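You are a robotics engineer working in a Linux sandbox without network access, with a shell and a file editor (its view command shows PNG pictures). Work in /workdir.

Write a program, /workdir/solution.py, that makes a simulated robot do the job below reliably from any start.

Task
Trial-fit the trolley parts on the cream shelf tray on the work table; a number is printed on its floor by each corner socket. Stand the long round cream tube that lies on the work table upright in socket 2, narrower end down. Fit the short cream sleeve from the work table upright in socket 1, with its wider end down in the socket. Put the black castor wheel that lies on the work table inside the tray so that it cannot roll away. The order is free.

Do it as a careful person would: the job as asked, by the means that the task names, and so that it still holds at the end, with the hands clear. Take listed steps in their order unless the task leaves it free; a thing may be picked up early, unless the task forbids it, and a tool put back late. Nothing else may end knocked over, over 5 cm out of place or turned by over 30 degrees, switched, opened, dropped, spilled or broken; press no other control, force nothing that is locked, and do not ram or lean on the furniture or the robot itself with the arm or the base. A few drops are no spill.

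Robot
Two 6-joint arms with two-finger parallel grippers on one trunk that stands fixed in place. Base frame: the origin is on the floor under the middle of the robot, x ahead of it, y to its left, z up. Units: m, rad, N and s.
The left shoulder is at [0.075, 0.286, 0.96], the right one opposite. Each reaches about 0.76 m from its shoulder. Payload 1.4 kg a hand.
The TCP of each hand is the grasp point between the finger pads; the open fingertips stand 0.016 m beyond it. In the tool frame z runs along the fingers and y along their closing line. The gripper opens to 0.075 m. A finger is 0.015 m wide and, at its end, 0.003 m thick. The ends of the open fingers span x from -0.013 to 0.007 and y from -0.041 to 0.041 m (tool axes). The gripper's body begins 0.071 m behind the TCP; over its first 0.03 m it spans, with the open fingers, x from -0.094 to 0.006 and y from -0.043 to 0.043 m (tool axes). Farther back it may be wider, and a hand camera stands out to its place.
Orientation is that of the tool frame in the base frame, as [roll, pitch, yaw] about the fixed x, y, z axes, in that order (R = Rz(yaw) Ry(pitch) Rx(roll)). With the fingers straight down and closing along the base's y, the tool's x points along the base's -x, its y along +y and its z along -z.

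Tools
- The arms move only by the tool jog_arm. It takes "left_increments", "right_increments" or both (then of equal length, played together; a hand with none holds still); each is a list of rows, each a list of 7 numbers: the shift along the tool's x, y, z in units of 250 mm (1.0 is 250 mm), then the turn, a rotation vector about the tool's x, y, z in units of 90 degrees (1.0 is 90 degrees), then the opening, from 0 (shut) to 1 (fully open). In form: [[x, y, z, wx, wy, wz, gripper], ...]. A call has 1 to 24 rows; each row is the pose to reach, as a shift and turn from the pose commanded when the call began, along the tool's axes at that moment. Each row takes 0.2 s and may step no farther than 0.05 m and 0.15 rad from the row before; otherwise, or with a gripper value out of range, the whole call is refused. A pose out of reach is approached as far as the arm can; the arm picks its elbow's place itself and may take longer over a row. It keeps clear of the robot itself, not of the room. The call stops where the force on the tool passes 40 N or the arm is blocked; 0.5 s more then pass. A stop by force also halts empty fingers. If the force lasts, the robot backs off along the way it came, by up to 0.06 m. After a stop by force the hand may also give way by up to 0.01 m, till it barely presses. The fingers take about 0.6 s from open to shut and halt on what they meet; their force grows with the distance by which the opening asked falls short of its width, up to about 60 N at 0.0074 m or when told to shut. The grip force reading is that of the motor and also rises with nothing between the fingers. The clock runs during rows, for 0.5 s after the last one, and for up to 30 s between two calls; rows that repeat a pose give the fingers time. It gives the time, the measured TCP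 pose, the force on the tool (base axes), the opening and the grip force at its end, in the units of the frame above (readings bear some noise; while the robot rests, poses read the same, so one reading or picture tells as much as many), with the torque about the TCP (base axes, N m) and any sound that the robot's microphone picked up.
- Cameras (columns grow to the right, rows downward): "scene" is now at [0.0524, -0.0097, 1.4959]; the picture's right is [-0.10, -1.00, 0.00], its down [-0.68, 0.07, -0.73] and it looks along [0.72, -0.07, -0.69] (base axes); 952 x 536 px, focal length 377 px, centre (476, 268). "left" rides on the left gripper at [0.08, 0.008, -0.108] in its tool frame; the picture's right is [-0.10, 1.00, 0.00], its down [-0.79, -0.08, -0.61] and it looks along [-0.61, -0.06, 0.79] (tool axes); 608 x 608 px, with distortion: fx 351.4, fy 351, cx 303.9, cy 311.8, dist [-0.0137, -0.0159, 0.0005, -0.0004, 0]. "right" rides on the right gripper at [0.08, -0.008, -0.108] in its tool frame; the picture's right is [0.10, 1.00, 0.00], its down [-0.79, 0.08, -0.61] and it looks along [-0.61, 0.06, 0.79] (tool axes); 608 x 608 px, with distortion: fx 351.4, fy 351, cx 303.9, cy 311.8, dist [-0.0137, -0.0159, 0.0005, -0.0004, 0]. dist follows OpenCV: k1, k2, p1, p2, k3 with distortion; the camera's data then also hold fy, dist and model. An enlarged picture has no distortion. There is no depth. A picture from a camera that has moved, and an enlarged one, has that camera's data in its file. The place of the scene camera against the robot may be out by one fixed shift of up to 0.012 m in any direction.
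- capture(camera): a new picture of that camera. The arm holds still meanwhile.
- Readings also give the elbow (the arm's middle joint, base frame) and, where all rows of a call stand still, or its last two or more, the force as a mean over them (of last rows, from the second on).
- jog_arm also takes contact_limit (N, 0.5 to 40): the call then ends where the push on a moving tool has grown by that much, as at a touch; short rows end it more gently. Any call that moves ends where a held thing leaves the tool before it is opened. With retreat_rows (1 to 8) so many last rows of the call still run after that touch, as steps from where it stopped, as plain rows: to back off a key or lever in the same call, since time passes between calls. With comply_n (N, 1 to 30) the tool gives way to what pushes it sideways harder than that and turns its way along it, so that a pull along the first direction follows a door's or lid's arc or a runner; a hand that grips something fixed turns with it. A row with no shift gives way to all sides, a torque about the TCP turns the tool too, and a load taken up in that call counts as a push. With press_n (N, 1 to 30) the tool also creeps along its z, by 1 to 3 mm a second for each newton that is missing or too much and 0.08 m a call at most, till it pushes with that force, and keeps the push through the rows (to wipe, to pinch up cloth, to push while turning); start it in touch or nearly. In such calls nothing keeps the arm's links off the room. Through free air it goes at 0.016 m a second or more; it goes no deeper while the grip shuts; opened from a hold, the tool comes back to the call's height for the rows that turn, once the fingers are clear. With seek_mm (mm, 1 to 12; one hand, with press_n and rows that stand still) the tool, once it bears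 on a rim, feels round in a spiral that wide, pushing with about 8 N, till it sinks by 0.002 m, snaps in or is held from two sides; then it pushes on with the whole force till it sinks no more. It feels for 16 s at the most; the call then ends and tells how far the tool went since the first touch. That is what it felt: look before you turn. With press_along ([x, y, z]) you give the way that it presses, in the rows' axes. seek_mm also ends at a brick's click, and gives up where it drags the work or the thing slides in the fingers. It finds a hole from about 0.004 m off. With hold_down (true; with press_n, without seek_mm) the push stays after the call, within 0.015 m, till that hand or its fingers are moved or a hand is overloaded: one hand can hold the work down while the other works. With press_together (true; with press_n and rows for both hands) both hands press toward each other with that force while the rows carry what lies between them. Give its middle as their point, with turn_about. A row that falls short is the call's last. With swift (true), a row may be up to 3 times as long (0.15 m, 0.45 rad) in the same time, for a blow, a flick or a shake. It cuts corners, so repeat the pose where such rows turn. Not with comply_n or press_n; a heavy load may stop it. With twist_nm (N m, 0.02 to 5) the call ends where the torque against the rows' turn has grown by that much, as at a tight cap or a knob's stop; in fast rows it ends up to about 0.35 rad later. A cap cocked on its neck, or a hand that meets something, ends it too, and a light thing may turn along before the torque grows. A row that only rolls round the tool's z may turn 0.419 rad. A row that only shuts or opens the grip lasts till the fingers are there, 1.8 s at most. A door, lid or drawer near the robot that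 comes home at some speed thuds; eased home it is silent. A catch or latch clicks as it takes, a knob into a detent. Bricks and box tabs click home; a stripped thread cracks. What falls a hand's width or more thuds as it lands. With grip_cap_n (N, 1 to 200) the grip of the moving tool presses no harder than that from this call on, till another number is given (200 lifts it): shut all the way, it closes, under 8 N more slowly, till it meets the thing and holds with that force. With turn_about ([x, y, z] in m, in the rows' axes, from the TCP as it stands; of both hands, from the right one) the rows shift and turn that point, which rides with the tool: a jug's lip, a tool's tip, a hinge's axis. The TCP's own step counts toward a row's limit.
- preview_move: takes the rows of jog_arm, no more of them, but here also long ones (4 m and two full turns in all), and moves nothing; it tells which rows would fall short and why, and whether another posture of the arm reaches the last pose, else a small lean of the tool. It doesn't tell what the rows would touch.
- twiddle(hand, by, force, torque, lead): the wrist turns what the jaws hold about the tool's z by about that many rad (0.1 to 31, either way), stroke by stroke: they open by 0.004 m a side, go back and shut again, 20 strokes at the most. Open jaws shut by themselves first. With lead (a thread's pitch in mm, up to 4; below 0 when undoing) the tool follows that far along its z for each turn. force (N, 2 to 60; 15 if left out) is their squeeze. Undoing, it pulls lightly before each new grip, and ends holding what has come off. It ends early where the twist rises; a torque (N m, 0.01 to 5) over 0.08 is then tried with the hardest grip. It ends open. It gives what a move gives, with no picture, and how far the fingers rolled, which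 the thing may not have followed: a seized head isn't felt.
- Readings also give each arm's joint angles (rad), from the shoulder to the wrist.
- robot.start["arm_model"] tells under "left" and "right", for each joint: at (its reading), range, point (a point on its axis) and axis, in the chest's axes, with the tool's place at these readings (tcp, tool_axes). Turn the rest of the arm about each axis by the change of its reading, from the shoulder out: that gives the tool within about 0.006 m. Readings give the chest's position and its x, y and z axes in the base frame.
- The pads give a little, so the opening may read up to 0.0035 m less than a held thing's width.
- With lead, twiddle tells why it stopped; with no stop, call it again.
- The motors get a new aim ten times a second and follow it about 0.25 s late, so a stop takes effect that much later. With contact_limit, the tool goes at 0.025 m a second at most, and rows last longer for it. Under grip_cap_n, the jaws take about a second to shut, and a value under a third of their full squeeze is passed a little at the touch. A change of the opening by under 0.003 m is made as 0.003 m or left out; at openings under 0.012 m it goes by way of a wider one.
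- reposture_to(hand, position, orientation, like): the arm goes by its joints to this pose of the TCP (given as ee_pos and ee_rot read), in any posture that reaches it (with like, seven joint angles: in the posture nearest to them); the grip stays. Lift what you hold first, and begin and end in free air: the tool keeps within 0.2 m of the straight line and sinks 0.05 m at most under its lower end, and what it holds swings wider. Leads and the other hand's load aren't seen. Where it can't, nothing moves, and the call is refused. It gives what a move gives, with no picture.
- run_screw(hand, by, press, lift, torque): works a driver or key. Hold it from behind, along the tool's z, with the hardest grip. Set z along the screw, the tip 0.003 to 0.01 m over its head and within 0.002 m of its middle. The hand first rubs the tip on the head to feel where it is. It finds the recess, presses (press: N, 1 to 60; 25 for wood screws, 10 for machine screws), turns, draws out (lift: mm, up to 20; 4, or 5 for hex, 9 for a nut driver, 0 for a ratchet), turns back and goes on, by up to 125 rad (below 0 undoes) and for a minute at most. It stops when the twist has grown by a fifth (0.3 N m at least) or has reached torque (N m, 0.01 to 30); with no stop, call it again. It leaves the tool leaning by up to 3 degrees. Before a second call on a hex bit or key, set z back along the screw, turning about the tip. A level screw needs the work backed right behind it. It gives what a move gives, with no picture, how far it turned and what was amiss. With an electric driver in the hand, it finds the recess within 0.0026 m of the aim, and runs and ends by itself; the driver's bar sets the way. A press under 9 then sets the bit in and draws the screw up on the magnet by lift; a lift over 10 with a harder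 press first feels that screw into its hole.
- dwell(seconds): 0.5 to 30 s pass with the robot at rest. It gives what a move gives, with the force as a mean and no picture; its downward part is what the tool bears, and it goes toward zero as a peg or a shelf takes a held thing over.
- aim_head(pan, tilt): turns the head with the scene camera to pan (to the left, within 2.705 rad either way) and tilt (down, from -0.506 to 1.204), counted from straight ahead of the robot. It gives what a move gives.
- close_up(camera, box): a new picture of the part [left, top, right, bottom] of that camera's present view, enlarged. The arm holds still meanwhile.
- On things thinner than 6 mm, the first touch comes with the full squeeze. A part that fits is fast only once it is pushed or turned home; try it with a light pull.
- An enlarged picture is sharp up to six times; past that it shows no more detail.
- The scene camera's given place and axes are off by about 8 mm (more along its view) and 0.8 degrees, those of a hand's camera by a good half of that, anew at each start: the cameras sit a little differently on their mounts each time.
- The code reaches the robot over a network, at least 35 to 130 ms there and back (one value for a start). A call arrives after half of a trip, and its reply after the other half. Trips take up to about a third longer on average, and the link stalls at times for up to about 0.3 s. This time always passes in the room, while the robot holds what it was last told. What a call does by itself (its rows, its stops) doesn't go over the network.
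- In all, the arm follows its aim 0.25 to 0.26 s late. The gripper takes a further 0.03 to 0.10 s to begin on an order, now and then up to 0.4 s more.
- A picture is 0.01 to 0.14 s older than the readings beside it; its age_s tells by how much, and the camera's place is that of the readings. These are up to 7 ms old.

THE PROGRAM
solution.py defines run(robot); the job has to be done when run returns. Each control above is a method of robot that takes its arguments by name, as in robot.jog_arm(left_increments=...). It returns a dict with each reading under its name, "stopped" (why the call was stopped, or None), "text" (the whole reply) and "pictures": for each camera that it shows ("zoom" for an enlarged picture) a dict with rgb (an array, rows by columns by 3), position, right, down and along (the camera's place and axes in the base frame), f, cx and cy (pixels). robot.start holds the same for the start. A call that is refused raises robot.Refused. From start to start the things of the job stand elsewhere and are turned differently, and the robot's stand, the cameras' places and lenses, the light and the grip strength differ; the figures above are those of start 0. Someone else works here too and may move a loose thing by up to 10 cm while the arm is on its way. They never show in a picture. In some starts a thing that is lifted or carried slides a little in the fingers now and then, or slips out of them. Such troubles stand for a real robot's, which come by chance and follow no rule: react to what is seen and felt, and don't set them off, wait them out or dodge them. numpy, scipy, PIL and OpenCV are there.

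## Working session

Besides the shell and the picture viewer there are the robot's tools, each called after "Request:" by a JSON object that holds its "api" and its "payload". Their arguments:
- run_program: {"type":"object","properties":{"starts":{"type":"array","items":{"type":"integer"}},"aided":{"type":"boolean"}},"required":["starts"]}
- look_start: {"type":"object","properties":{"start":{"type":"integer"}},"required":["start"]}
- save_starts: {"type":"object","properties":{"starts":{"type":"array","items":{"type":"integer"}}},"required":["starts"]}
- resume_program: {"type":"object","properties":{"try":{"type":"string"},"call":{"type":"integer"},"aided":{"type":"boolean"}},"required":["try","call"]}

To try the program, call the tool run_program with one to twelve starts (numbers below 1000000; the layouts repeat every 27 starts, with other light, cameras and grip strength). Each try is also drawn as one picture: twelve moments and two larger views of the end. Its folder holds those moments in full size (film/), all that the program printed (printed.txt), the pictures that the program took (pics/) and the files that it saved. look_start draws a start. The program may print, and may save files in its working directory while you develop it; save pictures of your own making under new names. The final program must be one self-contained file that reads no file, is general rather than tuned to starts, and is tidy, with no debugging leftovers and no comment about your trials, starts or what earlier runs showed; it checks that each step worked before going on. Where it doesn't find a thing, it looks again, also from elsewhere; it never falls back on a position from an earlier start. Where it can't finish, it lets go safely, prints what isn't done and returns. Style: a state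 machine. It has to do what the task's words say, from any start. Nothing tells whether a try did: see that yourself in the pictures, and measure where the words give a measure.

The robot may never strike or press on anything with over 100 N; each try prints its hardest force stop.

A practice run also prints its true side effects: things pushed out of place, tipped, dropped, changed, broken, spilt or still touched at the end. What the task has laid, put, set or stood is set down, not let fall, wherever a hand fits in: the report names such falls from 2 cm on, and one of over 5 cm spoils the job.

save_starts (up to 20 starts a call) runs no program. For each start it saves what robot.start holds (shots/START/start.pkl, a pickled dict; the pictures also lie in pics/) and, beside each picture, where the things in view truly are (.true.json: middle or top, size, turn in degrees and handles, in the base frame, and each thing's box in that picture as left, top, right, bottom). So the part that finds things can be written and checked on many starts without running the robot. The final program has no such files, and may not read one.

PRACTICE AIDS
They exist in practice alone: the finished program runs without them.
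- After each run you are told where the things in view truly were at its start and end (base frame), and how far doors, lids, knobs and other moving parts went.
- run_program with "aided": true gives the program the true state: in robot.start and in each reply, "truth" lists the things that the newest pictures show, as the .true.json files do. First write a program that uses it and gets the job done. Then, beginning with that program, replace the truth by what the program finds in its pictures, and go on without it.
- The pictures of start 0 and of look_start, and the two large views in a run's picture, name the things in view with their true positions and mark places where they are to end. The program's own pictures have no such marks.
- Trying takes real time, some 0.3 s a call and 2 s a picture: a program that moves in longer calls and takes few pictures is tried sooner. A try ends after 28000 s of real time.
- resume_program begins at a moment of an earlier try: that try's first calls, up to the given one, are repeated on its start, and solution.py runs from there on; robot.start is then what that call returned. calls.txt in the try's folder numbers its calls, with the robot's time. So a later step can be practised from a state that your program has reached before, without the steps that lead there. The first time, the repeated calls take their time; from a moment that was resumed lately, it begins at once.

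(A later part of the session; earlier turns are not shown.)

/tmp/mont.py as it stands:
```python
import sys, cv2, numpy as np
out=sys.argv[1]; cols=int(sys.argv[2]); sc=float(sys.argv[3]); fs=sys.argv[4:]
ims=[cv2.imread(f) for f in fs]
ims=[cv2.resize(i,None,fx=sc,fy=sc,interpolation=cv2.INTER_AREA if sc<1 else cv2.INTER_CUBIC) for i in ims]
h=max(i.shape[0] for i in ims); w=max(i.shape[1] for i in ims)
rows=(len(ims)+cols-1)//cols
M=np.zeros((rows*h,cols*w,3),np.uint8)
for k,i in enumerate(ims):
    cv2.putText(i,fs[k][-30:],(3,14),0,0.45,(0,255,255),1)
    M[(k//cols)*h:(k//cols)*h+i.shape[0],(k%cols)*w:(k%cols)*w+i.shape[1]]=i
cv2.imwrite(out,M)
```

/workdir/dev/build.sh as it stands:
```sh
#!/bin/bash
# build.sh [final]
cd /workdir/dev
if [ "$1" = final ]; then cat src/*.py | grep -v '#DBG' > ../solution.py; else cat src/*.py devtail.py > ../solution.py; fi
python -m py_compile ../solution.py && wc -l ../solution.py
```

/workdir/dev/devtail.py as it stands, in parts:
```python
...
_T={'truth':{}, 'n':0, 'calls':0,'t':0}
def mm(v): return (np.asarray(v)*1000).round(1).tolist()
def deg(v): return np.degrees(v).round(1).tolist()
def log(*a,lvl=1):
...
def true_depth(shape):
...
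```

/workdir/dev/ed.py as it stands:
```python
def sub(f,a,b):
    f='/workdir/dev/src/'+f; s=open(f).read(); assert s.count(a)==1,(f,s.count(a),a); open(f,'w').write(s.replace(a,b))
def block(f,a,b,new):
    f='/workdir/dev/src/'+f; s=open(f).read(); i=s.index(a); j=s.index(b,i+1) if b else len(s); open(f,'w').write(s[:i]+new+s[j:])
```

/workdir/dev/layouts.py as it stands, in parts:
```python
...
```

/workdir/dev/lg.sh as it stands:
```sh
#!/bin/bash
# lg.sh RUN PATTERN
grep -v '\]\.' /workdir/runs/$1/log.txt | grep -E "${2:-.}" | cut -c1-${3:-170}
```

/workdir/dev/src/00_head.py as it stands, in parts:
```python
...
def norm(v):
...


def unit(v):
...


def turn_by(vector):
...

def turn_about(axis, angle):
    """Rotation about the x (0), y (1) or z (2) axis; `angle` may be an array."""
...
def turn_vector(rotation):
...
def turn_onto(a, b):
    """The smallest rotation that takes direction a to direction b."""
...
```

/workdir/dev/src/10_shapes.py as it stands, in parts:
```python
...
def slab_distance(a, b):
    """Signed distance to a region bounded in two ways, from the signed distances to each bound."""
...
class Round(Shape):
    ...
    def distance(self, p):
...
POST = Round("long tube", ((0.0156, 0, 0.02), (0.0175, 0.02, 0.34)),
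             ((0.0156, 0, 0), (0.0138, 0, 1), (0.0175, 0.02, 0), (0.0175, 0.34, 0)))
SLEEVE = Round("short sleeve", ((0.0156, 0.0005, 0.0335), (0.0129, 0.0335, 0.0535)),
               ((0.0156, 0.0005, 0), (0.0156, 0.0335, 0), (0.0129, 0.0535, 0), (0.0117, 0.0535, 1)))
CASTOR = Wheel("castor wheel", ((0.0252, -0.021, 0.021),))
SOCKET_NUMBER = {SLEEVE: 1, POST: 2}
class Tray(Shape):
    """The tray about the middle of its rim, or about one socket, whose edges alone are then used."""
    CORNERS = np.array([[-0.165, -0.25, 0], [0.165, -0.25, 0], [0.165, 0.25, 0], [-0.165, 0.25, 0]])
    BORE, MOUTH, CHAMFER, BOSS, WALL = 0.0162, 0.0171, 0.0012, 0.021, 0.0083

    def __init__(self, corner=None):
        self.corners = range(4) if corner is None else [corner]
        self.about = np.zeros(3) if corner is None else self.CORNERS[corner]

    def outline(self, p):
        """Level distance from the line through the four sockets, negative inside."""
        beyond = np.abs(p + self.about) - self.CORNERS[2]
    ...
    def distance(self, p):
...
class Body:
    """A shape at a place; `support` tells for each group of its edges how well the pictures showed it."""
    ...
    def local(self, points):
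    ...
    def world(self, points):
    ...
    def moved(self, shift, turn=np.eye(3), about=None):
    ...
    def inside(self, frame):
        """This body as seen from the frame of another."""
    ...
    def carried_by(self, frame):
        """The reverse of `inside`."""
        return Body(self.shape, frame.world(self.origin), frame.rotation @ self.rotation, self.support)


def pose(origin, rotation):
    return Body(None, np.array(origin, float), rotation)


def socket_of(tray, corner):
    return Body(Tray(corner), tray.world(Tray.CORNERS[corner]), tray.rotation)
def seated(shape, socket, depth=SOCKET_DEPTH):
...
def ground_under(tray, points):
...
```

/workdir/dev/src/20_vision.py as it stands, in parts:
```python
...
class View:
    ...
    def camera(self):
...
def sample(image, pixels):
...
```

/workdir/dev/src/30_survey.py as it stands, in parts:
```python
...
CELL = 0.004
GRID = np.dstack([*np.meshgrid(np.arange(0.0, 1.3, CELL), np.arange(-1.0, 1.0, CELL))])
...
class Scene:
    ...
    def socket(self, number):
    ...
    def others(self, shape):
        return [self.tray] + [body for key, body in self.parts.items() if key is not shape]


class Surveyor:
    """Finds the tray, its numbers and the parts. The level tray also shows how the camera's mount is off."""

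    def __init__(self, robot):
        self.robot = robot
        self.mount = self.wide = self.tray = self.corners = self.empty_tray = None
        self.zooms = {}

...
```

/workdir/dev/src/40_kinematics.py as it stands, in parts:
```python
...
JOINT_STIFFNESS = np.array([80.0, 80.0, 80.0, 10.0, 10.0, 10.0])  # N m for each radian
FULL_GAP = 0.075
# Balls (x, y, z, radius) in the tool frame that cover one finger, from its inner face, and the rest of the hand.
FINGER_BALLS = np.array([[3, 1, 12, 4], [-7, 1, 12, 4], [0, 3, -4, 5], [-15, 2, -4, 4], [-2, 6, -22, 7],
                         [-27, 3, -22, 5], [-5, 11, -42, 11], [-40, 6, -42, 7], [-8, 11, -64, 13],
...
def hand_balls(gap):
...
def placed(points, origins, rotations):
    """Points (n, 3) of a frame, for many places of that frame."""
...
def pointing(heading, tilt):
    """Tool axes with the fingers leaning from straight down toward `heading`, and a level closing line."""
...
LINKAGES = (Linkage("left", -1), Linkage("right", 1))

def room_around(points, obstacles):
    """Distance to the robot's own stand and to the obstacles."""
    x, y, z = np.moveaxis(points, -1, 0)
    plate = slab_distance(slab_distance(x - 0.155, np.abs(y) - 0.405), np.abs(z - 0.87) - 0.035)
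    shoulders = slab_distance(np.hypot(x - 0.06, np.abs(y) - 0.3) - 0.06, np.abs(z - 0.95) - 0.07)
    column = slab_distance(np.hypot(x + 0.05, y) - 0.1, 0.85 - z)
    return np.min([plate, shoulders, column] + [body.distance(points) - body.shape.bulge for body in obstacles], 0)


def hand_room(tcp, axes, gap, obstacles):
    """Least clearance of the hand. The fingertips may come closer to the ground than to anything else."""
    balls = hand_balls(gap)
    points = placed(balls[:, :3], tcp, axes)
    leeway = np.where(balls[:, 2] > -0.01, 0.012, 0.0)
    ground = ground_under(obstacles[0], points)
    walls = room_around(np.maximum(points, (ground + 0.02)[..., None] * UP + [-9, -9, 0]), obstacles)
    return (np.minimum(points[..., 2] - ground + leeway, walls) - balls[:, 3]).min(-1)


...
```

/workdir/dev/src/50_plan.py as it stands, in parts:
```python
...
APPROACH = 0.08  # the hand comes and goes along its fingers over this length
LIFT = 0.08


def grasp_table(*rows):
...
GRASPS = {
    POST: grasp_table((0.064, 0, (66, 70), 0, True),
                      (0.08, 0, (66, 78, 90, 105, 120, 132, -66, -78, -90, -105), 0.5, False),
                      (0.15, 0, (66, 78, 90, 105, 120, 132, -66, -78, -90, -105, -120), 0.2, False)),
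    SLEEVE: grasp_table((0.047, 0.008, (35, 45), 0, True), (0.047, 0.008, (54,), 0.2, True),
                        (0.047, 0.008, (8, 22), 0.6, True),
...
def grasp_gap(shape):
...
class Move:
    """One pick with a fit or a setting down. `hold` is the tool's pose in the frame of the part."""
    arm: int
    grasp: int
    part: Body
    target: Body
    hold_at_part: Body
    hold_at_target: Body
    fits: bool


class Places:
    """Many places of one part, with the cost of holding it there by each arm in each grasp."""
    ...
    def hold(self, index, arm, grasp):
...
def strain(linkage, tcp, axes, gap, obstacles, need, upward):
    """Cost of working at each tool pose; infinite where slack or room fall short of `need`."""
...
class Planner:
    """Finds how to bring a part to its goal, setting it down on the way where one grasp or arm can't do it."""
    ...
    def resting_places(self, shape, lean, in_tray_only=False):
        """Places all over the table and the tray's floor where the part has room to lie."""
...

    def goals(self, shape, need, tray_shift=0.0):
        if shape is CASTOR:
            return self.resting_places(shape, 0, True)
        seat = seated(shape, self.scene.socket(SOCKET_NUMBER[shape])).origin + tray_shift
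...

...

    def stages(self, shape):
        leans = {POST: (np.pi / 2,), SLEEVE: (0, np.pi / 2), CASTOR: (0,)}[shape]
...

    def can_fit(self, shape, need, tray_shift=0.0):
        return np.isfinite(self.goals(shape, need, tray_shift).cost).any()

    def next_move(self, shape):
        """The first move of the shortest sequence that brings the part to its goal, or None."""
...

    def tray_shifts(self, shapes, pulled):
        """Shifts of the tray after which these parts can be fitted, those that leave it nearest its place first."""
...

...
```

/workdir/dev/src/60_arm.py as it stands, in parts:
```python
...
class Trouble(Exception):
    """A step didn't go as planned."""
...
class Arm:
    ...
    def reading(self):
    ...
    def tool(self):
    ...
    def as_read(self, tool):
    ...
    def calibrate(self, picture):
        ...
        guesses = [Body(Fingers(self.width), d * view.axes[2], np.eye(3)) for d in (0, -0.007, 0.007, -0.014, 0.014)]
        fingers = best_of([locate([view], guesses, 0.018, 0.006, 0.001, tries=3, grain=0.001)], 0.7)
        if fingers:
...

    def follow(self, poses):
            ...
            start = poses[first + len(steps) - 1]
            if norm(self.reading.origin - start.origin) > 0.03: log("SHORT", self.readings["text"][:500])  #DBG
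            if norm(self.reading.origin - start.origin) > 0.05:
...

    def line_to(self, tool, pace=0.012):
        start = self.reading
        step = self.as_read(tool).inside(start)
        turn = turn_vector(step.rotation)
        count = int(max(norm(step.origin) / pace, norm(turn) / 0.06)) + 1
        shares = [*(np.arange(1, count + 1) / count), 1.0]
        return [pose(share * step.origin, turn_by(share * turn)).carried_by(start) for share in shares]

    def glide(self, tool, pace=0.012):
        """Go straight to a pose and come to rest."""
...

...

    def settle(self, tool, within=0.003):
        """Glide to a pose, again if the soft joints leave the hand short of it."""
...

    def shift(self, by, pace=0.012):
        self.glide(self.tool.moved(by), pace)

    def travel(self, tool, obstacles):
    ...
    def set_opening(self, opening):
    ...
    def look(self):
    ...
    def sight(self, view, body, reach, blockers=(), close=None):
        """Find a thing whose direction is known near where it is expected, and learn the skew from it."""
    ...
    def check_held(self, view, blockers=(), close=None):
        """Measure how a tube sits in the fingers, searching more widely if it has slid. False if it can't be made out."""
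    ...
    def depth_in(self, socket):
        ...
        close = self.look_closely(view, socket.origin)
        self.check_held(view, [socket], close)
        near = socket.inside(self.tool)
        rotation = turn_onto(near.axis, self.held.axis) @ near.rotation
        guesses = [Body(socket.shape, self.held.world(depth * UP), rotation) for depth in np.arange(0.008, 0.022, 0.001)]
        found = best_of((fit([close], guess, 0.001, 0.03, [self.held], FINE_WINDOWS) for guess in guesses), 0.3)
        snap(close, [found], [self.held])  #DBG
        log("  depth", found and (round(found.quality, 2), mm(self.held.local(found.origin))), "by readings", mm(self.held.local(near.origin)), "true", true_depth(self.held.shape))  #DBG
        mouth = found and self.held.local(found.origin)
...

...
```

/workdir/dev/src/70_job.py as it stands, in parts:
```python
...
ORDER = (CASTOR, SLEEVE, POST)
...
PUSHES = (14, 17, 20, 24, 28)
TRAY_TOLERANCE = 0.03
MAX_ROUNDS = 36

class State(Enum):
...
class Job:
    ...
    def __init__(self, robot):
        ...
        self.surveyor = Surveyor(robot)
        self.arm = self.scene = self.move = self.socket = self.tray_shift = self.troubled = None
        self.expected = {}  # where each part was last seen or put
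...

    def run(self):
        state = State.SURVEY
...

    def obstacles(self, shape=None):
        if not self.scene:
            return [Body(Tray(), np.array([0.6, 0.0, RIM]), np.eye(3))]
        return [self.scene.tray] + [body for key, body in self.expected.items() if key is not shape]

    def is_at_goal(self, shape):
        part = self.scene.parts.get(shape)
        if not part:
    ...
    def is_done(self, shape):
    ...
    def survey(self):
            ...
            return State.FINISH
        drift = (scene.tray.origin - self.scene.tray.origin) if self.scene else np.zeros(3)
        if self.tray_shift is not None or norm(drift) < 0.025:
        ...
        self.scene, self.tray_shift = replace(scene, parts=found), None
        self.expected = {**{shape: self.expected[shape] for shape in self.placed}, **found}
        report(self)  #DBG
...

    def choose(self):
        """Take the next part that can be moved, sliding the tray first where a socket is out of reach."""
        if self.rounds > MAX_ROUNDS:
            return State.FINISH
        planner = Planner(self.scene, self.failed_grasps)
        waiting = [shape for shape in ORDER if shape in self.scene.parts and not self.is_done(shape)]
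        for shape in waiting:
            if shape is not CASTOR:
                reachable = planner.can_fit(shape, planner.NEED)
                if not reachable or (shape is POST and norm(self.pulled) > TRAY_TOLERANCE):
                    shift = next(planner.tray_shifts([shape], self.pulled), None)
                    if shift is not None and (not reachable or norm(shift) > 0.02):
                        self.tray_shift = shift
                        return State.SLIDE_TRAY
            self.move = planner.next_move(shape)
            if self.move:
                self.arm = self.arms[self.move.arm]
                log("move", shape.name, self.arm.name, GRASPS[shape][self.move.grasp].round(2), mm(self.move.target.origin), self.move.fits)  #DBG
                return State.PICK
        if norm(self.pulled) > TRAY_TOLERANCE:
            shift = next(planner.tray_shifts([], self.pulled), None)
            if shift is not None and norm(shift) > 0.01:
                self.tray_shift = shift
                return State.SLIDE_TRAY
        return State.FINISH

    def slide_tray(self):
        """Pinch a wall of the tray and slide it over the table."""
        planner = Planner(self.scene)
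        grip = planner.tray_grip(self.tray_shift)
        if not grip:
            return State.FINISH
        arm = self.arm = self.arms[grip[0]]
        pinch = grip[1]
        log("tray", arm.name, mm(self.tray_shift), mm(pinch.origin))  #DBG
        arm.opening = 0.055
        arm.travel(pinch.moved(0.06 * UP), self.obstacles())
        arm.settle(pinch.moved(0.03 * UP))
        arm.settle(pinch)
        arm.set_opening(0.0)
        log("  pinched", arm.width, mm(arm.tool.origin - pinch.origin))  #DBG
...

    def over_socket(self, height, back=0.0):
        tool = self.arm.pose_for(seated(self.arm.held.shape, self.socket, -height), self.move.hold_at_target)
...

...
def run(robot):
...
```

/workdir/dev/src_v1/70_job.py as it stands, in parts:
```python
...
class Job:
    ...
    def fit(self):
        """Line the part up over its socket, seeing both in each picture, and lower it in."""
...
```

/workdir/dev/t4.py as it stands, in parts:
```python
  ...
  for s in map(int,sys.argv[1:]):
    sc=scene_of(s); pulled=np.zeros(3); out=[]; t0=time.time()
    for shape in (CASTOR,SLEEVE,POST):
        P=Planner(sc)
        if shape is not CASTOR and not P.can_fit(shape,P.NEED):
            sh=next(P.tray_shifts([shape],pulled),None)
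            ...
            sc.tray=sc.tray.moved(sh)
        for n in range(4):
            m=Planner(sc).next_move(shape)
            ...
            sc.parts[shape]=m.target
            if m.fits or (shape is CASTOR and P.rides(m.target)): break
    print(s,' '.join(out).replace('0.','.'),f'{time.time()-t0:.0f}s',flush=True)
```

```bash
cd /workdir/runs; ls 021_start2/snap | tail -6; ls 021_start24/snap | tail -9; ./../dev/lg.sh 021_start2 '^\[(19[5-9]|200)\]';  ./../dev/lg.sh 021_start24 '^\[(40[0-8])\]'; ./../dev/lg.sh 021_start9 'held|depth|pushed|entered|upright' | tail -22; python /tmp/mont.py /tmp/m.png 3 0.55 $(ls 021_start2/snap/197_* | tail -1) 021_start2/snap/200_* $(ls 021_start24/snap/402_* | tail -1) 021_start24/snap/405_*
```

```text
193_5.jpg
193_6.jpg
197_7.jpg
197_8.jpg
200_0.jpg
200_9.jpg
398_0.jpg
398_8.jpg
398_9.jpg
402_1.jpg
402_2.jpg
405_3.jpg
405_4.jpg
408_5.jpg
408_6.jpg
[195]   upright rtz [4.0, 1.4, -16.0] (15.0, 0, [0.754, -0.22, 0.785]) [3.6, -0.1, 1.3]
[195] == PUSH_HOME
[197]   held (0.68, [60.7, 0.5, 22.1], [-0.0, 0.8, 0.0]) 0.0336
[197]   depth (0.69, [0.3, 0.2, 15.4]) by readings [-3.5, -0.7, 16.2] true (15.0, 0, [0.754, -0.22, 0.785])
[198]   pushed 14 [-0.6, 0.5, -4.6] [0.4, -0.5, -0.1] [-2.8, -0.8, 1.4]
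[200]   held (0.61, [65.3, 0.3, 16.6], [0.0, 9.6, -0.3]) 0.0336
[200]   depth None by readings [-0.9, -1.5, 23.8] true (20.0, 0, [0.753, -0.221, 0.785])
[200] == RELEASE
[400]   upright rtz [6.6, -0.9, -15.6] (15.0, 1, [0.72, 0.562, 0.785]) [0.2, 0.0, 2.3]
[400] == PUSH_HOME
[402]   held (0.65, [57.6, -0.3, 24.9], [0.0, 0.5, -0.1]) 0.0338
[402]   depth (0.55, [0.1, 0.3, 15.3]) by readings [-6.1, 1.8, 15.8] true (15.0, 1, [0.72, 0.562, 0.785])
[403]   pushed 14 [-2.1, -0.4, -3.6] [0.3, -0.4, -0.0] [-2.3, 0.2, 1.9]
[405]   held (0.63, [59.9, -0.2, 21.7], [-0.0, 5.1, 0.1]) 0.0338
[405]   depth None by readings [-2.4, 1.0, 20.2] true (19.0, 0, [0.717, 0.561, 0.785])
[406]   pushed 17 [0.2, 0.6, -1.1] [0.0, 0.1, -0.1] [-7.4, -2.5, 1.9]
[408]   held (0.54, [59.8, -0.3, 21.8], [0.0, 0.2, -0.0]) 0.0338
[408]   depth None by readings [-3.1, 0.6, 21.2] true (20.0, 0, [0.718, 0.56, 0.785])
[408] == RELEASE
[117]   depth (0.81, [-0.0, 0.1, 20.5]) by readings [-0.8, 2.0, 20.8] true (20.5, 0, [0.73, 0.321, 0.785])
[182]   held (0.89, [58.8, -0.8, 25.5], [0.1, -0.4, -0.2]) 0.0337
[187]   held (0.88, [62.8, -0.8, 24.0], [0.0, 2.8, -0.0]) 0.0337
[190]   held (0.88, [62.7, -0.7, 24.1], [-0.0, -0.4, 0.1]) 0.0337
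[193]   held (0.86, [62.6, -0.8, 24.2], [-0.0, 0.1, 0.0]) 0.0337
[196]   held (0.88, [65.2, -0.8, 24.6], [0.0, 0.8, -0.0]) 0.0337
[197]   entered rtz [0.6, 0.4, -15.1] (15.0, 3, [0.47, 0.277, 0.785]) [0.8, 0.1, 1.4]
[198]   upright rtz [7.3, -0.6, -15.1] (15.0, 1, [0.474, 0.283, 0.785]) [3.3, 6.0, 0.6]
[200]   held (0.78, [65.4, -0.7, 24.0], [0.0, 0.4, -0.0]) 0.0337
[200]   depth (0.72, [0.1, -0.7, 15.2]) by readings [-6.4, 1.1, 15.4] true (15.0, 1, [0.474, 0.283, 0.785])
[201]   pushed 14 [-2.2, -0.4, -4.4] [-0.1, 0.2, 0.2] [-4.3, -5.8, -0.3]
[203]   held (0.63, [65.8, -0.6, 20.8], [0.0, 3.5, 0.0]) 0.0337
[203]   depth (0.63, [-0.1, -0.2, 18.9]) by readings [-3.2, -0.7, 19.2] true (19.0, 0, [0.471, 0.28, 0.785])
[204]   pushed 17 [0.2, -0.9, -0.7] [0.1, -0.1, -0.1] [-2.4, -4.5, 1.7]
[206]   held (0.54, [63.7, -0.4, 23.5], [-0.1, -3.4, 0.3]) 0.0337
[206]   depth (0.62, [-0.2, -0.1, 18.4]) by readings [-3.5, -0.2, 18.7] true (20.0, 0, [0.471, 0.28, 0.785])
[207]   pushed 20 [0.5, 0.5, -0.2] [0.1, -0.1, -0.0] [-5.2, -8.0, 1.4]
[209]   held (0.5, [66.4, -0.6, 20.1], [0.0, 4.2, -0.1]) 0.0337
[209]   depth (0.59, [-0.2, 0.0, 18.4]) by readings [-4.3, 0.0, 19.0] true (20.0, 0, [0.471, 0.28, 0.785])
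[210]   pushed 24 [-8.0, -6.9, -2.5] [0.5, -0.1, 0.5] [-12.9, -17.6, 5.5]
[212]   held (0.54, [65.9, -0.5, 22.0], [0.0, 2.0, -0.1]) 0.0339
[212]   depth (0.37, [0.0, 0.0, 20.8]) by readings [6.6, -3.6, 23.0] true (20.0, 0, [0.472, 0.282, 0.785])
```

View /tmp/m.png

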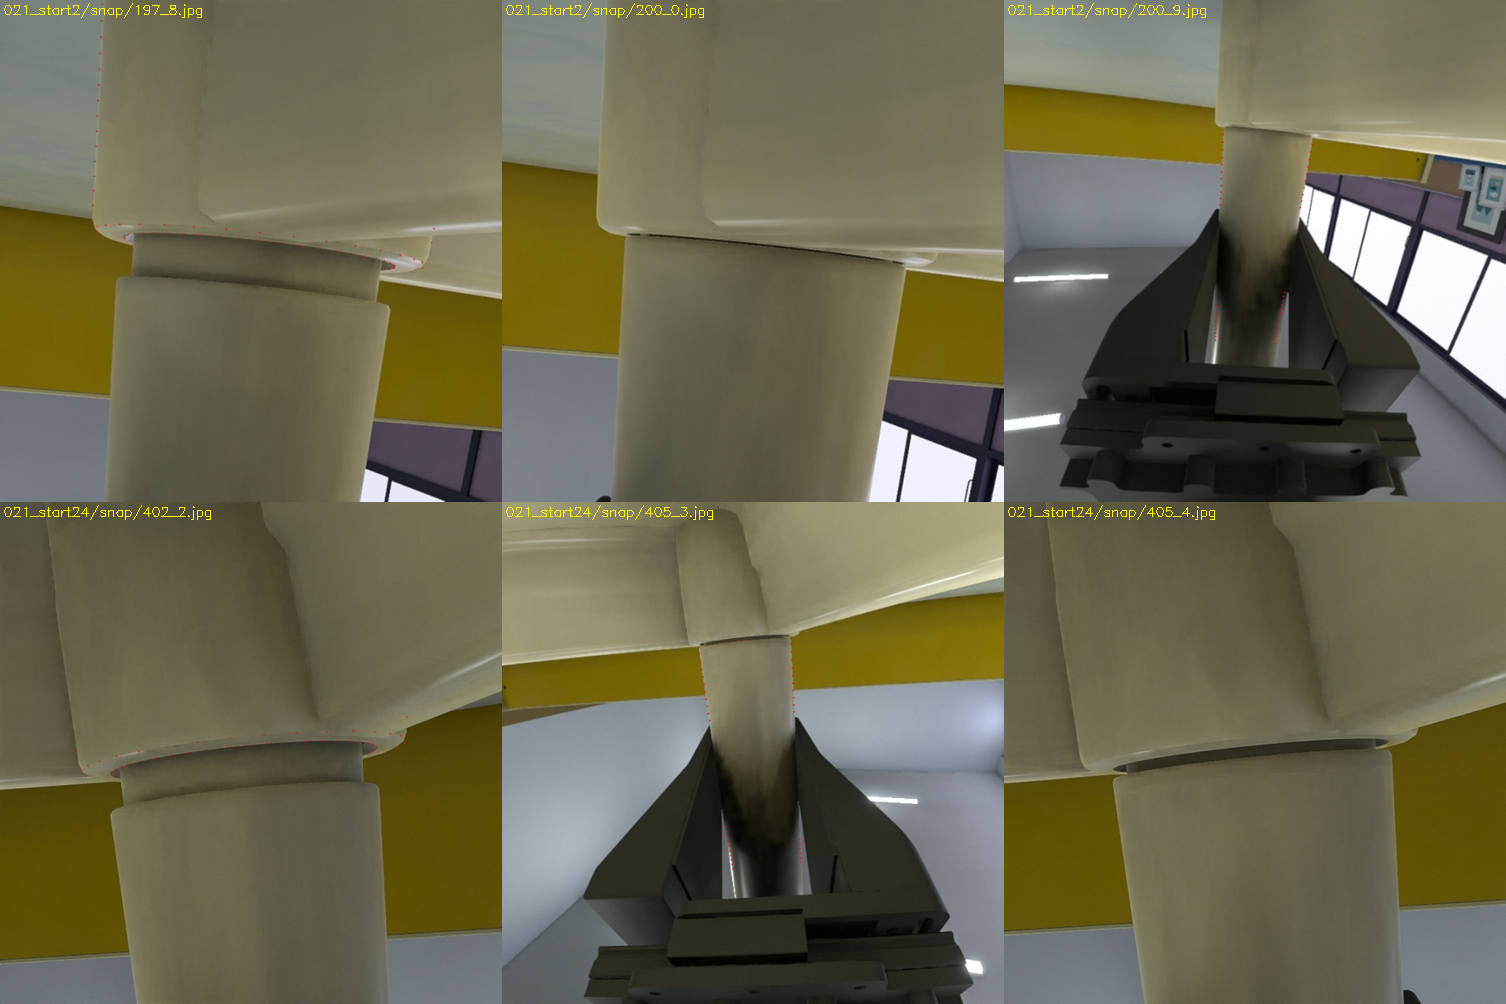

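```bash
cd /workdir/dev && cat > /tmp/e2.py <<'E'
import sys; sys.path.insert(0,'/workdir/dev')
from ed import *
sub('10_shapes.py','''        return Body(self.shape, frame.world(self.origin), frame.rotation @ self.rotation, self.support)
''','''        return Body(self.shape, frame.world(self.origin), frame.rotation @ self.rotation, self.support)

    def turn_to(self, other):
        return turn_vector(other.rotation @ self.rotation.T)

    def toward(self, other, share):
        return self.moved(share * (other.origin - self.origin), turn_by(share * self.turn_to(other)))
''')
A='60_arm.py'
sub(A,'0.018, 0.006, 0.001, tries=3, grain=0.001)], 0.7)','0.018, 0.006, 0.006, tries=3, grain=0.001)], 0.65)')
block(A,'    def line_to','    def glide','''    def line_to(self, tool, pace=0.012):
        start, end = self.reading, self.as_read(tool)
        count = int(max(norm(end.origin - start.origin) / pace, norm(start.turn_to(end)) / 0.06)) + 1
        return [start.toward(end, share) for share in (*(np.arange(1, count + 1) / count), 1.0)]

''')
block(A,'    def settle','    def shift','''    def settle(self, tool, within=0.003, pace=0.012):
        """Glide to a pose and make up for what the soft joints leave. Corrections that only press are taken back."""
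        self.glide(tool, pace)
        misses = [tool.origin - self.tool.origin]
        while norm(misses[-1]) > within and len(misses) < 3:
            self.glide(tool, pace)
            misses.append(tool.origin - self.tool.origin)
        if len(misses) == 3 and norm(misses[2] - misses[0]) < 0.3 * norm(misses[0]):
            self.shift(-misses[0] - misses[1])

''')
block(A,'        self.check_held(view, [socket], close)\n        near','        guesses = [Body(socket.shape','''        near = socket.inside(self.tool)
        _dump(view, close, near, self.held, true_depth(self.held.shape))  #DBG
        upright = self.held.moved(0, turn_onto(self.held.axis, near.axis), np.zeros(3))
        self.held = fit([close, view], upright, 0.002, 0.003, [near], WINDOWS[1:3] + FINE_WINDOWS)
        rotation = turn_onto(near.axis, self.held.axis) @ near.rotation
''')
sub(A,'if norm(self.reading.origin - start.origin) > 0.03: log("SHORT", self.readings["text"][:500])  #DBG','if "out of reach" in self.readings["text"]: log("SHORT", self.readings["text"].split("out of reach")[1][:200].split("\\n")[0])  #DBG')
K='40_kinematics.py'
block(K,'def room_around','def hand_room','''def room_around(points, obstacles):
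    """Distance to the obstacles and to the space that the robot keeps free around its stand."""
    x, y, z = np.moveaxis(points, -1, 0)
    beam = slab_distance(slab_distance(x - 0.155, np.abs(y) - 0.405), z - 0.905)
    shoulders = slab_distance(np.hypot(x - 0.06, np.abs(y) - 0.3) - 0.06, np.abs(z - 0.95) - 0.07)
    column = np.hypot(x + 0.05, y) - 0.1
    stand = [beam - STAND_MARGIN, shoulders, column]
    return np.min(stand + [body.distance(points) - body.shape.bulge for body in obstacles], 0)


''')
sub(K,'FULL_GAP = 0.075\n','FULL_GAP = 0.075\nSTAND_MARGIN = 0.02\n')
P='50_plan.py'
sub(P,'LIFT = 0.08\n','LIFT = 0.08\nTRAY_GAP = 0.06\n')
sub(P,'''    """One pick with a fit or a setting down. `hold` is the tool's pose in the frame of the part."""''','''    """One grip, and where it takes the thing. `hold` is the tool's pose in the frame of that thing."""''')
block(P,'    def goals(','    def stages','''    def goals(self, shape, need, tray=None):
        """Where the part is to end, with the tray as it stands or at another place."""
        if shape is CASTOR:
            return self.resting_places(shape, 0, True)
        scene = self.scene.with_tray_at(tray or self.scene.tray)
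        seat = seated(shape, scene.socket(SOCKET_NUMBER[shape])).origin
        places = Places(shape, seat, 0, 0, scene.others(shape), need, upward=0.06)
        places.cost += np.where(GRASPS[shape][:, -1] > 0, 0, np.inf)
        return places

''')
sub(P,'''    def can_fit(self, shape, need, tray_shift=0.0):
        return np.isfinite(self.goals(shape, need, tray_shift).cost).any()
''','''    def can_fit(self, shape, need=NEED, tray=None):
        return np.isfinite(self.goals(shape, need, tray).cost).any()
''')
block(P,'    def tray_shifts',None,'''    def tray_room(self, tray):
        """Clearance of the tray at some place from the robot's stand and from the parts that lie beside it."""
        loose = [body for body in self.scene.parts.values() if not self.scene.rides(body)]
        gaps = [tray.shape.outline(tray.local(body.world(body.shape.spine))).min() - body.shape.radius for body in loose]
        return min([room_around(tray.world(Tray.WALLS), []).min(), *gaps]) - Tray.BOSS

    def slide_into_reach(self, shapes):
        """The least slide of the tray after which these tubes, or else the first of them, can be fitted; or None."""
        tray, options = self.scene.tray, []
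        for x, y, turn in itertools.product(np.arange(-20, 9) * 0.01, np.arange(-4, 5) * 0.03, np.arange(-3, 4) * 0.13):
            target = tray.moved([x, y, 0], turn_about(2, turn))
            not_bare = sample(self.free, (target.world(Tray.WALLS)[None, :, :2] - GRID[0, 0]) / CELL) < Tray.BOSS
            options.append((np.hypot(x, y) + 0.3 * abs(turn) + 0.004 * not_bare.sum(), target))
        options.sort(key=lambda option: option[0])
        for wanted, spare, most_cost in ((shapes, 0.01, 0.13), (shapes[:1], 0.01, 0.2), (shapes[:1], 0.002, np.inf)):
            for cost, target in options:
                if cost < most_cost and all(self.can_fit(shape, self.NEED + spare, target) for shape in wanted):
                    move = self.slide_to(target)
                    if move:
                        return move
        return None

    def slide_to(self, target):
        """The move that slides the tray to a place by one of its walls, or None."""
        tray, holds, costs = self.scene.tray, [], []
        if min(self.tray_room(tray.toward(target, share)) for share in (0.5, 1)) < min(self.tray_room(tray), 0) - 0.001:
            return None
        for normal, side, along, flip, tilt, lean in itertools.product(
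                (0, 1), (-1, 1), (0, -0.05, 0.05, -0.1, 0.1), (0, np.pi), (0, -0.3, 0.3), (0, -0.2, 0.2)):
            place = side * (Tray.CORNERS[2, normal] + Tray.WALL) * np.eye(3)[normal] + along * np.eye(3)[1 - normal]
            holds.append(pose(place - 0.007 * UP, pointing((1 - normal) * np.pi / 2 + flip, tilt) @ turn_about(0, lean)))
            off_line = norm(np.cross(tray.rotation @ place, unit(target.origin - tray.origin)))
            costs.append(12 * off_line + abs(tilt) + 3 * abs(lean))
        costs = np.tile(costs, (len(LINKAGES), 1))
        for scene in (self.scene, self.scene.with_tray_at(target)):
            tcp = scene.tray.world(np.array([hold.origin for hold in holds]))
            axes = scene.tray.rotation @ np.array([hold.rotation for hold in holds])
            obstacles = [scene.tray.moved(-UP), *scene.parts.values()]
            costs += [strain(linkage, tcp, axes, TRAY_GAP, obstacles, self.NEED_AHEAD, 0.06) for linkage in LINKAGES]
            costs += sum(3 * np.exp(-norm(tcp - tool.origin) / 0.05) for tool in self.failed)
        arm, index = np.unravel_index(costs.argmin(), costs.shape)
        return Move(arm, 0, tray, target, holds[index], holds[index], False) if np.isfinite(costs.min()) else None


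''')
sub('10_shapes.py','''    BORE, MOUTH, CHAMFER''','''    WALLS = np.linspace(CORNERS, np.roll(CORNERS, 1, 0), 10, endpoint=False).reshape(-1, 3)
    BORE, MOUTH, CHAMFER''')
sub('30_survey.py','''        return [self.tray] + [body for key, body in self.parts.items() if key is not shape]
''','''        return [self.tray] + [body for key, body in self.parts.items() if key is not shape]

    def rides(self, body):
        return self.tray.shape.outline(self.tray.local(body.origin)) < 0.01

    def with_tray_at(self, tray):
        parts = {shape: body.inside(self.tray).carried_by(tray) if self.rides(body) else body
                 for shape, body in self.parts.items()}
        return replace(self, tray=tray, parts=parts)
''')
J='70_job.py'
sub(J,'TRAY_TOLERANCE = 0.03\n','')
block(J,'        self.arm = self.scene = self.move','    def run(self)','''        self.arm = self.scene = self.move = self.socket = self.troubled = None
        self.tray_home = None  # where the tray stood before the robot shifted it
        self.expected = {}  # where each part was last seen or put
        self.placed = set()  # the parts that were set down at their goals or pushed home
        self.failed_grasps = []
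        self.rounds = self.entries = self.slides_back = 0

''')
block(J,'        drift = (scene.tray','        self.expected = {**{shape','''        if not self.scene:
            self.tray_home = scene.tray
        elif norm(scene.tray.origin - self.scene.tray.origin) > 0.04:
            self.tray_home = self.tray_home.inside(self.scene.tray).carried_by(scene.tray)  # someone else moved it
        self.scene = replace(scene, parts=found)
''')
block(J,'    def choose','    def over_socket','''    def choose(self):
        """Take the next part that can be moved. The tray is slid into reach where need be, and back in the end."""
        planner = Planner(self.scene, self.failed_grasps)
        waiting = [shape for shape in ORDER if shape in self.scene.parts and not self.is_done(shape)]
        for index, shape in enumerate(waiting if self.rounds < MAX_ROUNDS else []):
            if shape is CASTOR or planner.can_fit(shape):
                self.move, state = planner.next_move(shape), State.PICK
            else:
                self.move, state = planner.slide_into_reach(waiting[index:]), State.SLIDE_TRAY
            if self.move:
                self.arm = self.arms[self.move.arm]
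                log("move", shape.name, state.name, self.arm.name, GRASPS[shape][self.move.grasp].round(2), mm(self.move.target.origin), deg(self.move.part.turn_to(self.move.target)), self.move.fits)  #DBG
                return state
        tray, home = self.scene.tray, self.tray_home
        if self.slides_back < 3 and (norm(tray.origin - home.origin) > 0.03 or norm(tray.turn_to(home)) > 0.2):
            self.slides_back += 1
            self.move = next(filter(None, (planner.slide_to(tray.toward(home, share)) for share in (1, 0.7, 0.4))), None)
            if self.move:
                self.arm = self.arms[self.move.arm]
                return State.SLIDE_TRAY
        return State.FINISH

    def slide_tray(self):
        """Pinch a wall of the tray and slide it over the table."""
        arm, tray = self.arm, self.scene.tray
        pinch = self.move.hold_at_part.carried_by(tray)
        log("slide", arm.name, mm(self.move.target.origin - tray.origin), deg(tray.turn_to(self.move.target)), "at", mm(pinch.origin))  #DBG
        self.failed_grasps.append(pinch)
        arm.opening = TRAY_GAP
        arm.travel(pinch.moved(0.06 * UP), self.obstacles())
        arm.settle(pinch.moved(0.035 * UP))
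        arm.settle(pinch)
        arm.set_opening(0.0)
        log("  pinched", arm.width, mm(arm.tool.origin - pinch.origin))  #DBG
        if not 0.01 < arm.width < 0.026:
            raise Trouble("the fingers missed the tray's wall")
        goal = arm.tool.inside(tray).carried_by(self.move.target)
        self.scene = self.scene.with_tray_at(self.move.target)
        self.expected.update(self.scene.parts)
        arm.settle(goal, 0.004, 0.005)
        log("  left", mm(goal.origin - arm.tool.origin), deg(arm.tool.turn_to(goal)), arm.readings[arm.name + "_contact_force"])  #DBG
        if norm(goal.origin - arm.tool.origin) < 0.015:
            self.failed_grasps.pop()
        arm.set_opening(TRAY_GAP)
        arm.shift(0.06 * UP)
        return State.SURVEY

    def approach(self, grasp):
        """Close in on the part under the hand's camera. Returns how far it lies from where the survey had it."""
        arm, shape, tray = self.arm, self.move.part.shape, self.scene.tray
        surveyed, error, reach = self.scene.parts[shape], np.zeros(3), 0.04
        arm.travel(grasp.moved(-APPROACH * grasp.axis), self.obstacles())
        for standoff in (APPROACH, 0.035, 0.0):
            within = 0.003 + 0.1 * standoff
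            for attempt in range(3):
                if standoff < APPROACH or attempt:
                    arm.settle(grasp.moved(error - standoff * grasp.axis), within)
                part = arm.sight(arm.look(), surveyed.moved(error), reach, [tray.moved(error)])
                if not part or norm(part.origin - surveyed.origin) > 0.05:
                    raise Trouble(f"the {shape.name} isn't where it was seen")
                error, reach = part.origin - surveyed.origin, 0.015
                off = norm(grasp.origin + error - standoff * grasp.axis - arm.tool.origin)
                log("  off", standoff, mm(grasp.moved(error - standoff * grasp.axis).inside(arm.tool).origin), deg(arm.tool.turn_to(grasp)))  #DBG
                if off < within * (1 + attempt / 2):
                    break
        if off > 0.008:
            raise Trouble(f"the hand doesn't get to the {shape.name}")
        return error

    def pick(self):
        """Grip the part and lift it, unless it stands in its socket and only needs the push."""
        arm, shape = self.arm, self.move.part.shape
        arm.opening = grasp_gap(shape)
        grasp = self.move.hold_at_part.carried_by(self.move.part)
        self.placed.discard(shape)
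        self.failed_grasps.append(grasp)
        balls = hand_balls(arm.opening)
        lowest = (grasp.world(balls[:, :3])[:, 2] - balls[:, 3]).min()
        error = self.approach(grasp.moved(max(ground_under(self.scene.tray, grasp.origin) + 0.004 - lowest, 0) * UP))
        before = self.move.part.moved(error).inside(arm.tool)
        arm.set_opening(0.0)
        if not 2 * shape.radius - 0.011 < arm.width < 2 * shape.radius + 0.007:
            raise Trouble(f"the fingers missed the {shape.name}")
        arm.held = before.moved(-before.world(self.move.hold_at_part.origin)[1] * np.eye(3)[1])
        arm.height_error = error[2]
        self.expected.pop(shape)
        if shape is not CASTOR and self.is_at_goal(shape):
            self.socket = self.scene.socket(SOCKET_NUMBER[shape]).moved(error)
            return State.PUSH_HOME
        arm.shift(LIFT * UP)
        self.failed_grasps.pop()
        if shape is not CASTOR:
            arm.check_held(arm.look())
        return State.CARRY_TO_SOCKET if self.move.fits else State.SET_DOWN

''')
E
python /tmp/e2.py && sed -i 's/,.pulled.,mm(job.pulled),/,"from home",mm(sc.tray.origin-job.tray_home.origin),deg(job.tray_home.turn_to(sc.tray)[2]),/' devtail.py && cat >> devtail.py <<'E'
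def _dump(view,close,near,held,truth):
    import pickle
    f=lambda v:dict(rgb=v.rgb.astype(np.uint8),position=v.eye,right=v.axes[0],down=v.axes[1],along=v.axes[2],f=v.focal[0],fy=v.focal[1],cx=v.centre[0]+.5,cy=v.centre[1]+.5,dist=v.dist,gap=v.gap)
    pickle.dump(dict(view=f(view),close=f(close),near=(near.origin,near.rotation,near.shape.corners[0]),held=(held.origin,held.rotation,held.shape.name),truth=truth),open(f"depth_{_T['calls']}.pkl",'wb'))
E
./build.sh; python - <<'E'
import re
s=open('/workdir/dev/t4.py').read()
i=s.index("        if shape is not CASTOR and not P.can_fit"); j=s.index("        for n in range(4)")
s=s[:i]+'''        if shape is not CASTOR and not P.can_fit(shape):
            m=P.slide_into_reach([SLEEVE,POST][shape is POST:])
            if m is None: out.append('NOSHIFT'); continue
            out.append(f'TRAY{(m.target.origin-m.part.origin)[:2].round(2)}{np.degrees(m.part.turn_to(m.target)[2]):.0f}{"LR"[m.arm]}{m.hold_at_part.carried_by(m.part).origin[:2].round(2)}')
            sc=sc.with_tray_at(m.target)
'''+s[j:]
s=s.replace("pulled=np.zeros(3);","home=sc.tray;").replace("P.rides(m.target)","sc.rides(m.target)")
s=s.replace("    print(s,","""    if norm(home.origin-sc.tray.origin)>.03:
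        m=Planner(sc).slide_to(home); out.append('BACK'+(f'{"LR"[m.arm]}{m.hold_at_part.carried_by(m.part).origin[:2].round(2)}' if m else 'XXX'))
    print(s,""")
open('/workdir/dev/t4.py','w').write(s)
E
(python t4.py $(seq 0 15) > /tmp/p_a.txt &  python t4.py $(seq 16 26) > /tmp/p_b.txt; wait); cat /tmp/p_a.txt /tmp/p_b.txt | sed 's/([0-9,]*)//g'
```

```text
1765 ../solution.py
0 ca:R0/30>[ .56 -.1 ]0T sh:L47/45 lo:R150/120>[ .46 -.31]-90 lo:R64/66 1s
1 ca:R0/30>[.5 . ]0T sh:L47/35 lo:R150/120>[ .39 -.21]-75 lo:R64/66 1s
2 ca:R0/30>[ .6 -.1]0T sh:L47/45 TRAY[-.01  .  ]-7L[.51 .08] lo:R64/70 0s
3 ca:R0/30>[ .56 -.07]0T sh:L47/35 lo:R150/105>[ .36 -.31]-90 lo:R64/66 2s
4 ca:R0/45>[.6 . ]0T sh:L47/35 lo:R150/120>[ .39 -.21]-75 lo:R64/66 2s
5 ca:R0/30>[.5  .07]0T sh:L47/35 lo:R150/120>[ .46 -.24]-90 lo:R64/66 1s
6 ca:R0/45>[.6 . ]0T sh:L47/45 lo:R150/120>[ .5  -.24]-90 lo:R64/66 1s
7 ca:R0/15>[ .43 -.03]0T TRAY[-.08 -.03]0R[ .46 -.17] sh:L47/35>[.43 .25]0 sh:R47/54 lo:R150/120>[.29 .04]0T lo:L150/105>[.29 .25]60 lo:L64/70 BACKR[ .38 -.2 ] 4s
8 ca:R0/45>[ .6  -.03]0T sh:L47/45 TRAY[-.02  .  ]-7L[.51 .11] lo:R64/70 0s
9 ca:R0/30>[ .6 -.1]0T TRAY[-.03  .  ]7L[.48 .08] sh:L47/54 lo:R64/70 BACKL[.45 .06] 0s
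10 ca:R0/15>[ .5  -.17]0T TRAY[. .]7R[ .4  -.11] sh:L47/54 lo:R64/70 0s
11 ca:R0/45>[.56 .04]0T sh:L47/35 lo:R150/120>[ .39 -.28]-90 lo:R64/66 2s
12 ca:R0/30>[.53 .04]0T sh:L47/35 lo:R64/70 0s
13 ca:R0/0>[ .43 -.03]0T TRAY[-.09 -.03]0R[ .46 -.14] sh:L47/35>[.39 .28]0 sh:R47/54 lo:R150/120>[.25 .04]15T lo:L64/70 BACKR[ .37 -.17] 3s
14 ca:R0/15>[ .39 -.1 ]0 ca:L0/30>[.6  .14]0T sh:L47/45 lo:R150/120>[ .46 -.17]-75 lo:R64/66 2s
15 ca:R0/30>[.5  .07]0T sh:L47/35 lo:R150/120>[ .46 -.17]-75 lo:R64/66 1s
16 ca:R0/30>[.39 .14]0T TRAY[-.06 -.06]0L[.41 .03] sh:L47/35>[.5  .18]0T sh:R47/54 lo:L80/120>[.29 .42]90 lo:L64/66 BACKL[ .35 -.03] 3s
17 ca:R0/15>[ .5  -.21]0T TRAY[-.01  .  ]7R[ .4  -.07] sh:L47/54 lo:R150/120>[ .29 -.45]-90 lo:R64/70 2s
18 ca:R0/15>[.39 .  ]0T TRAY[-.05  .  ]0L[.28 .06] sh:L47/35>[.5  .07]0T sh:R47/54 lo:R150/120>[.29 .11]0T lo:L150/105>[.29 .32]75 lo:L64/70 BACKL[.23 .06] 4s
19 ca:R0/0>[.39 .  ]0T TRAY[-.06  .  ]0R[ .43 -.13] sh:L47/35>[.5  .11]0T sh:R47/54 lo:R150/120>[.29 .11]0T lo:L150/105>[.29 .32]75 lo:L64/70 BACKR[ .37 -.13] 4s
20 ca:R0/30>[.53 .  ]0T sh:L47/35 lo:R150/120>[ .46 -.24]-90 lo:R64/66 1s
21 ca:R0/15>[ .53 -.21]0T TRAY[-.03  .  ]0R[ .41 -.07] sh:L47/54 lo:R64/70 BACKR[ .38 -.07] 0s
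22 ca:R0/30>[ .53 -.03]0T sh:L47/35 lo:R150/120>[ .46 -.24]-90 lo:R64/66 1s
23 ca:R0/30>[.53 .  ]0T sh:L47/45 lo:R150/120>[ .5  -.24]-90 lo:R64/66 1s
24 ca:R0/45>[.43 .21]0T TRAY[-.04  .09]-22L[.41 .5 ] sh:L47/54 lo:R80/132>[ .36 -.03]45 lo:L64/70 BACKL[.38 .61] 5s
25 ca:R0/30>[.53 .04]0T sh:L47/45 lo:R150/120>[ .46 -.24]-90 lo:R64/66 1s
26 ca:R0/15>[.36 .07]0T TRAY[-.04  .03]0L[.29 .25] sh:L47/35>[.46 .18]0T sh:R47/54 lo:L80/132>[.32 .46]90 lo:L64/70 BACKL[.25 .28] 3s
```

```bash
cd /workdir/dev && python - <<'E'
from ed import *
sub('50_plan.py','0.3 * abs(turn) + 0.004','0.45 * abs(turn) + 0.003')
sub('50_plan.py','(shapes[:1], 0.01, 0.2)','(shapes[:1], 0.01, 0.25)')
E
./build.sh; python t4.py 2 9 24 | sed 's/([0-9,]*)//g'
```

```text
1765 ../solution.py
2 ca:R0/30>[ .6 -.1]0T sh:L47/45 TRAY[-.05  .  ]0L[.51 .08] lo:R64/70 BACKL[.46 .08] 0s
9 ca:R0/30>[ .6 -.1]0T TRAY[-.07  .  ]0L[.48 .08] sh:L47/54 lo:R64/70 BACKL[.42 .03] 0s
24 ca:R0/45>[.43 .21]0T TRAY[-.04  .09]-22L[.41 .5 ] sh:L47/54 lo:R80/132>[ .36 -.03]45 lo:L64/70 BACKL[.38 .61] 6s
```

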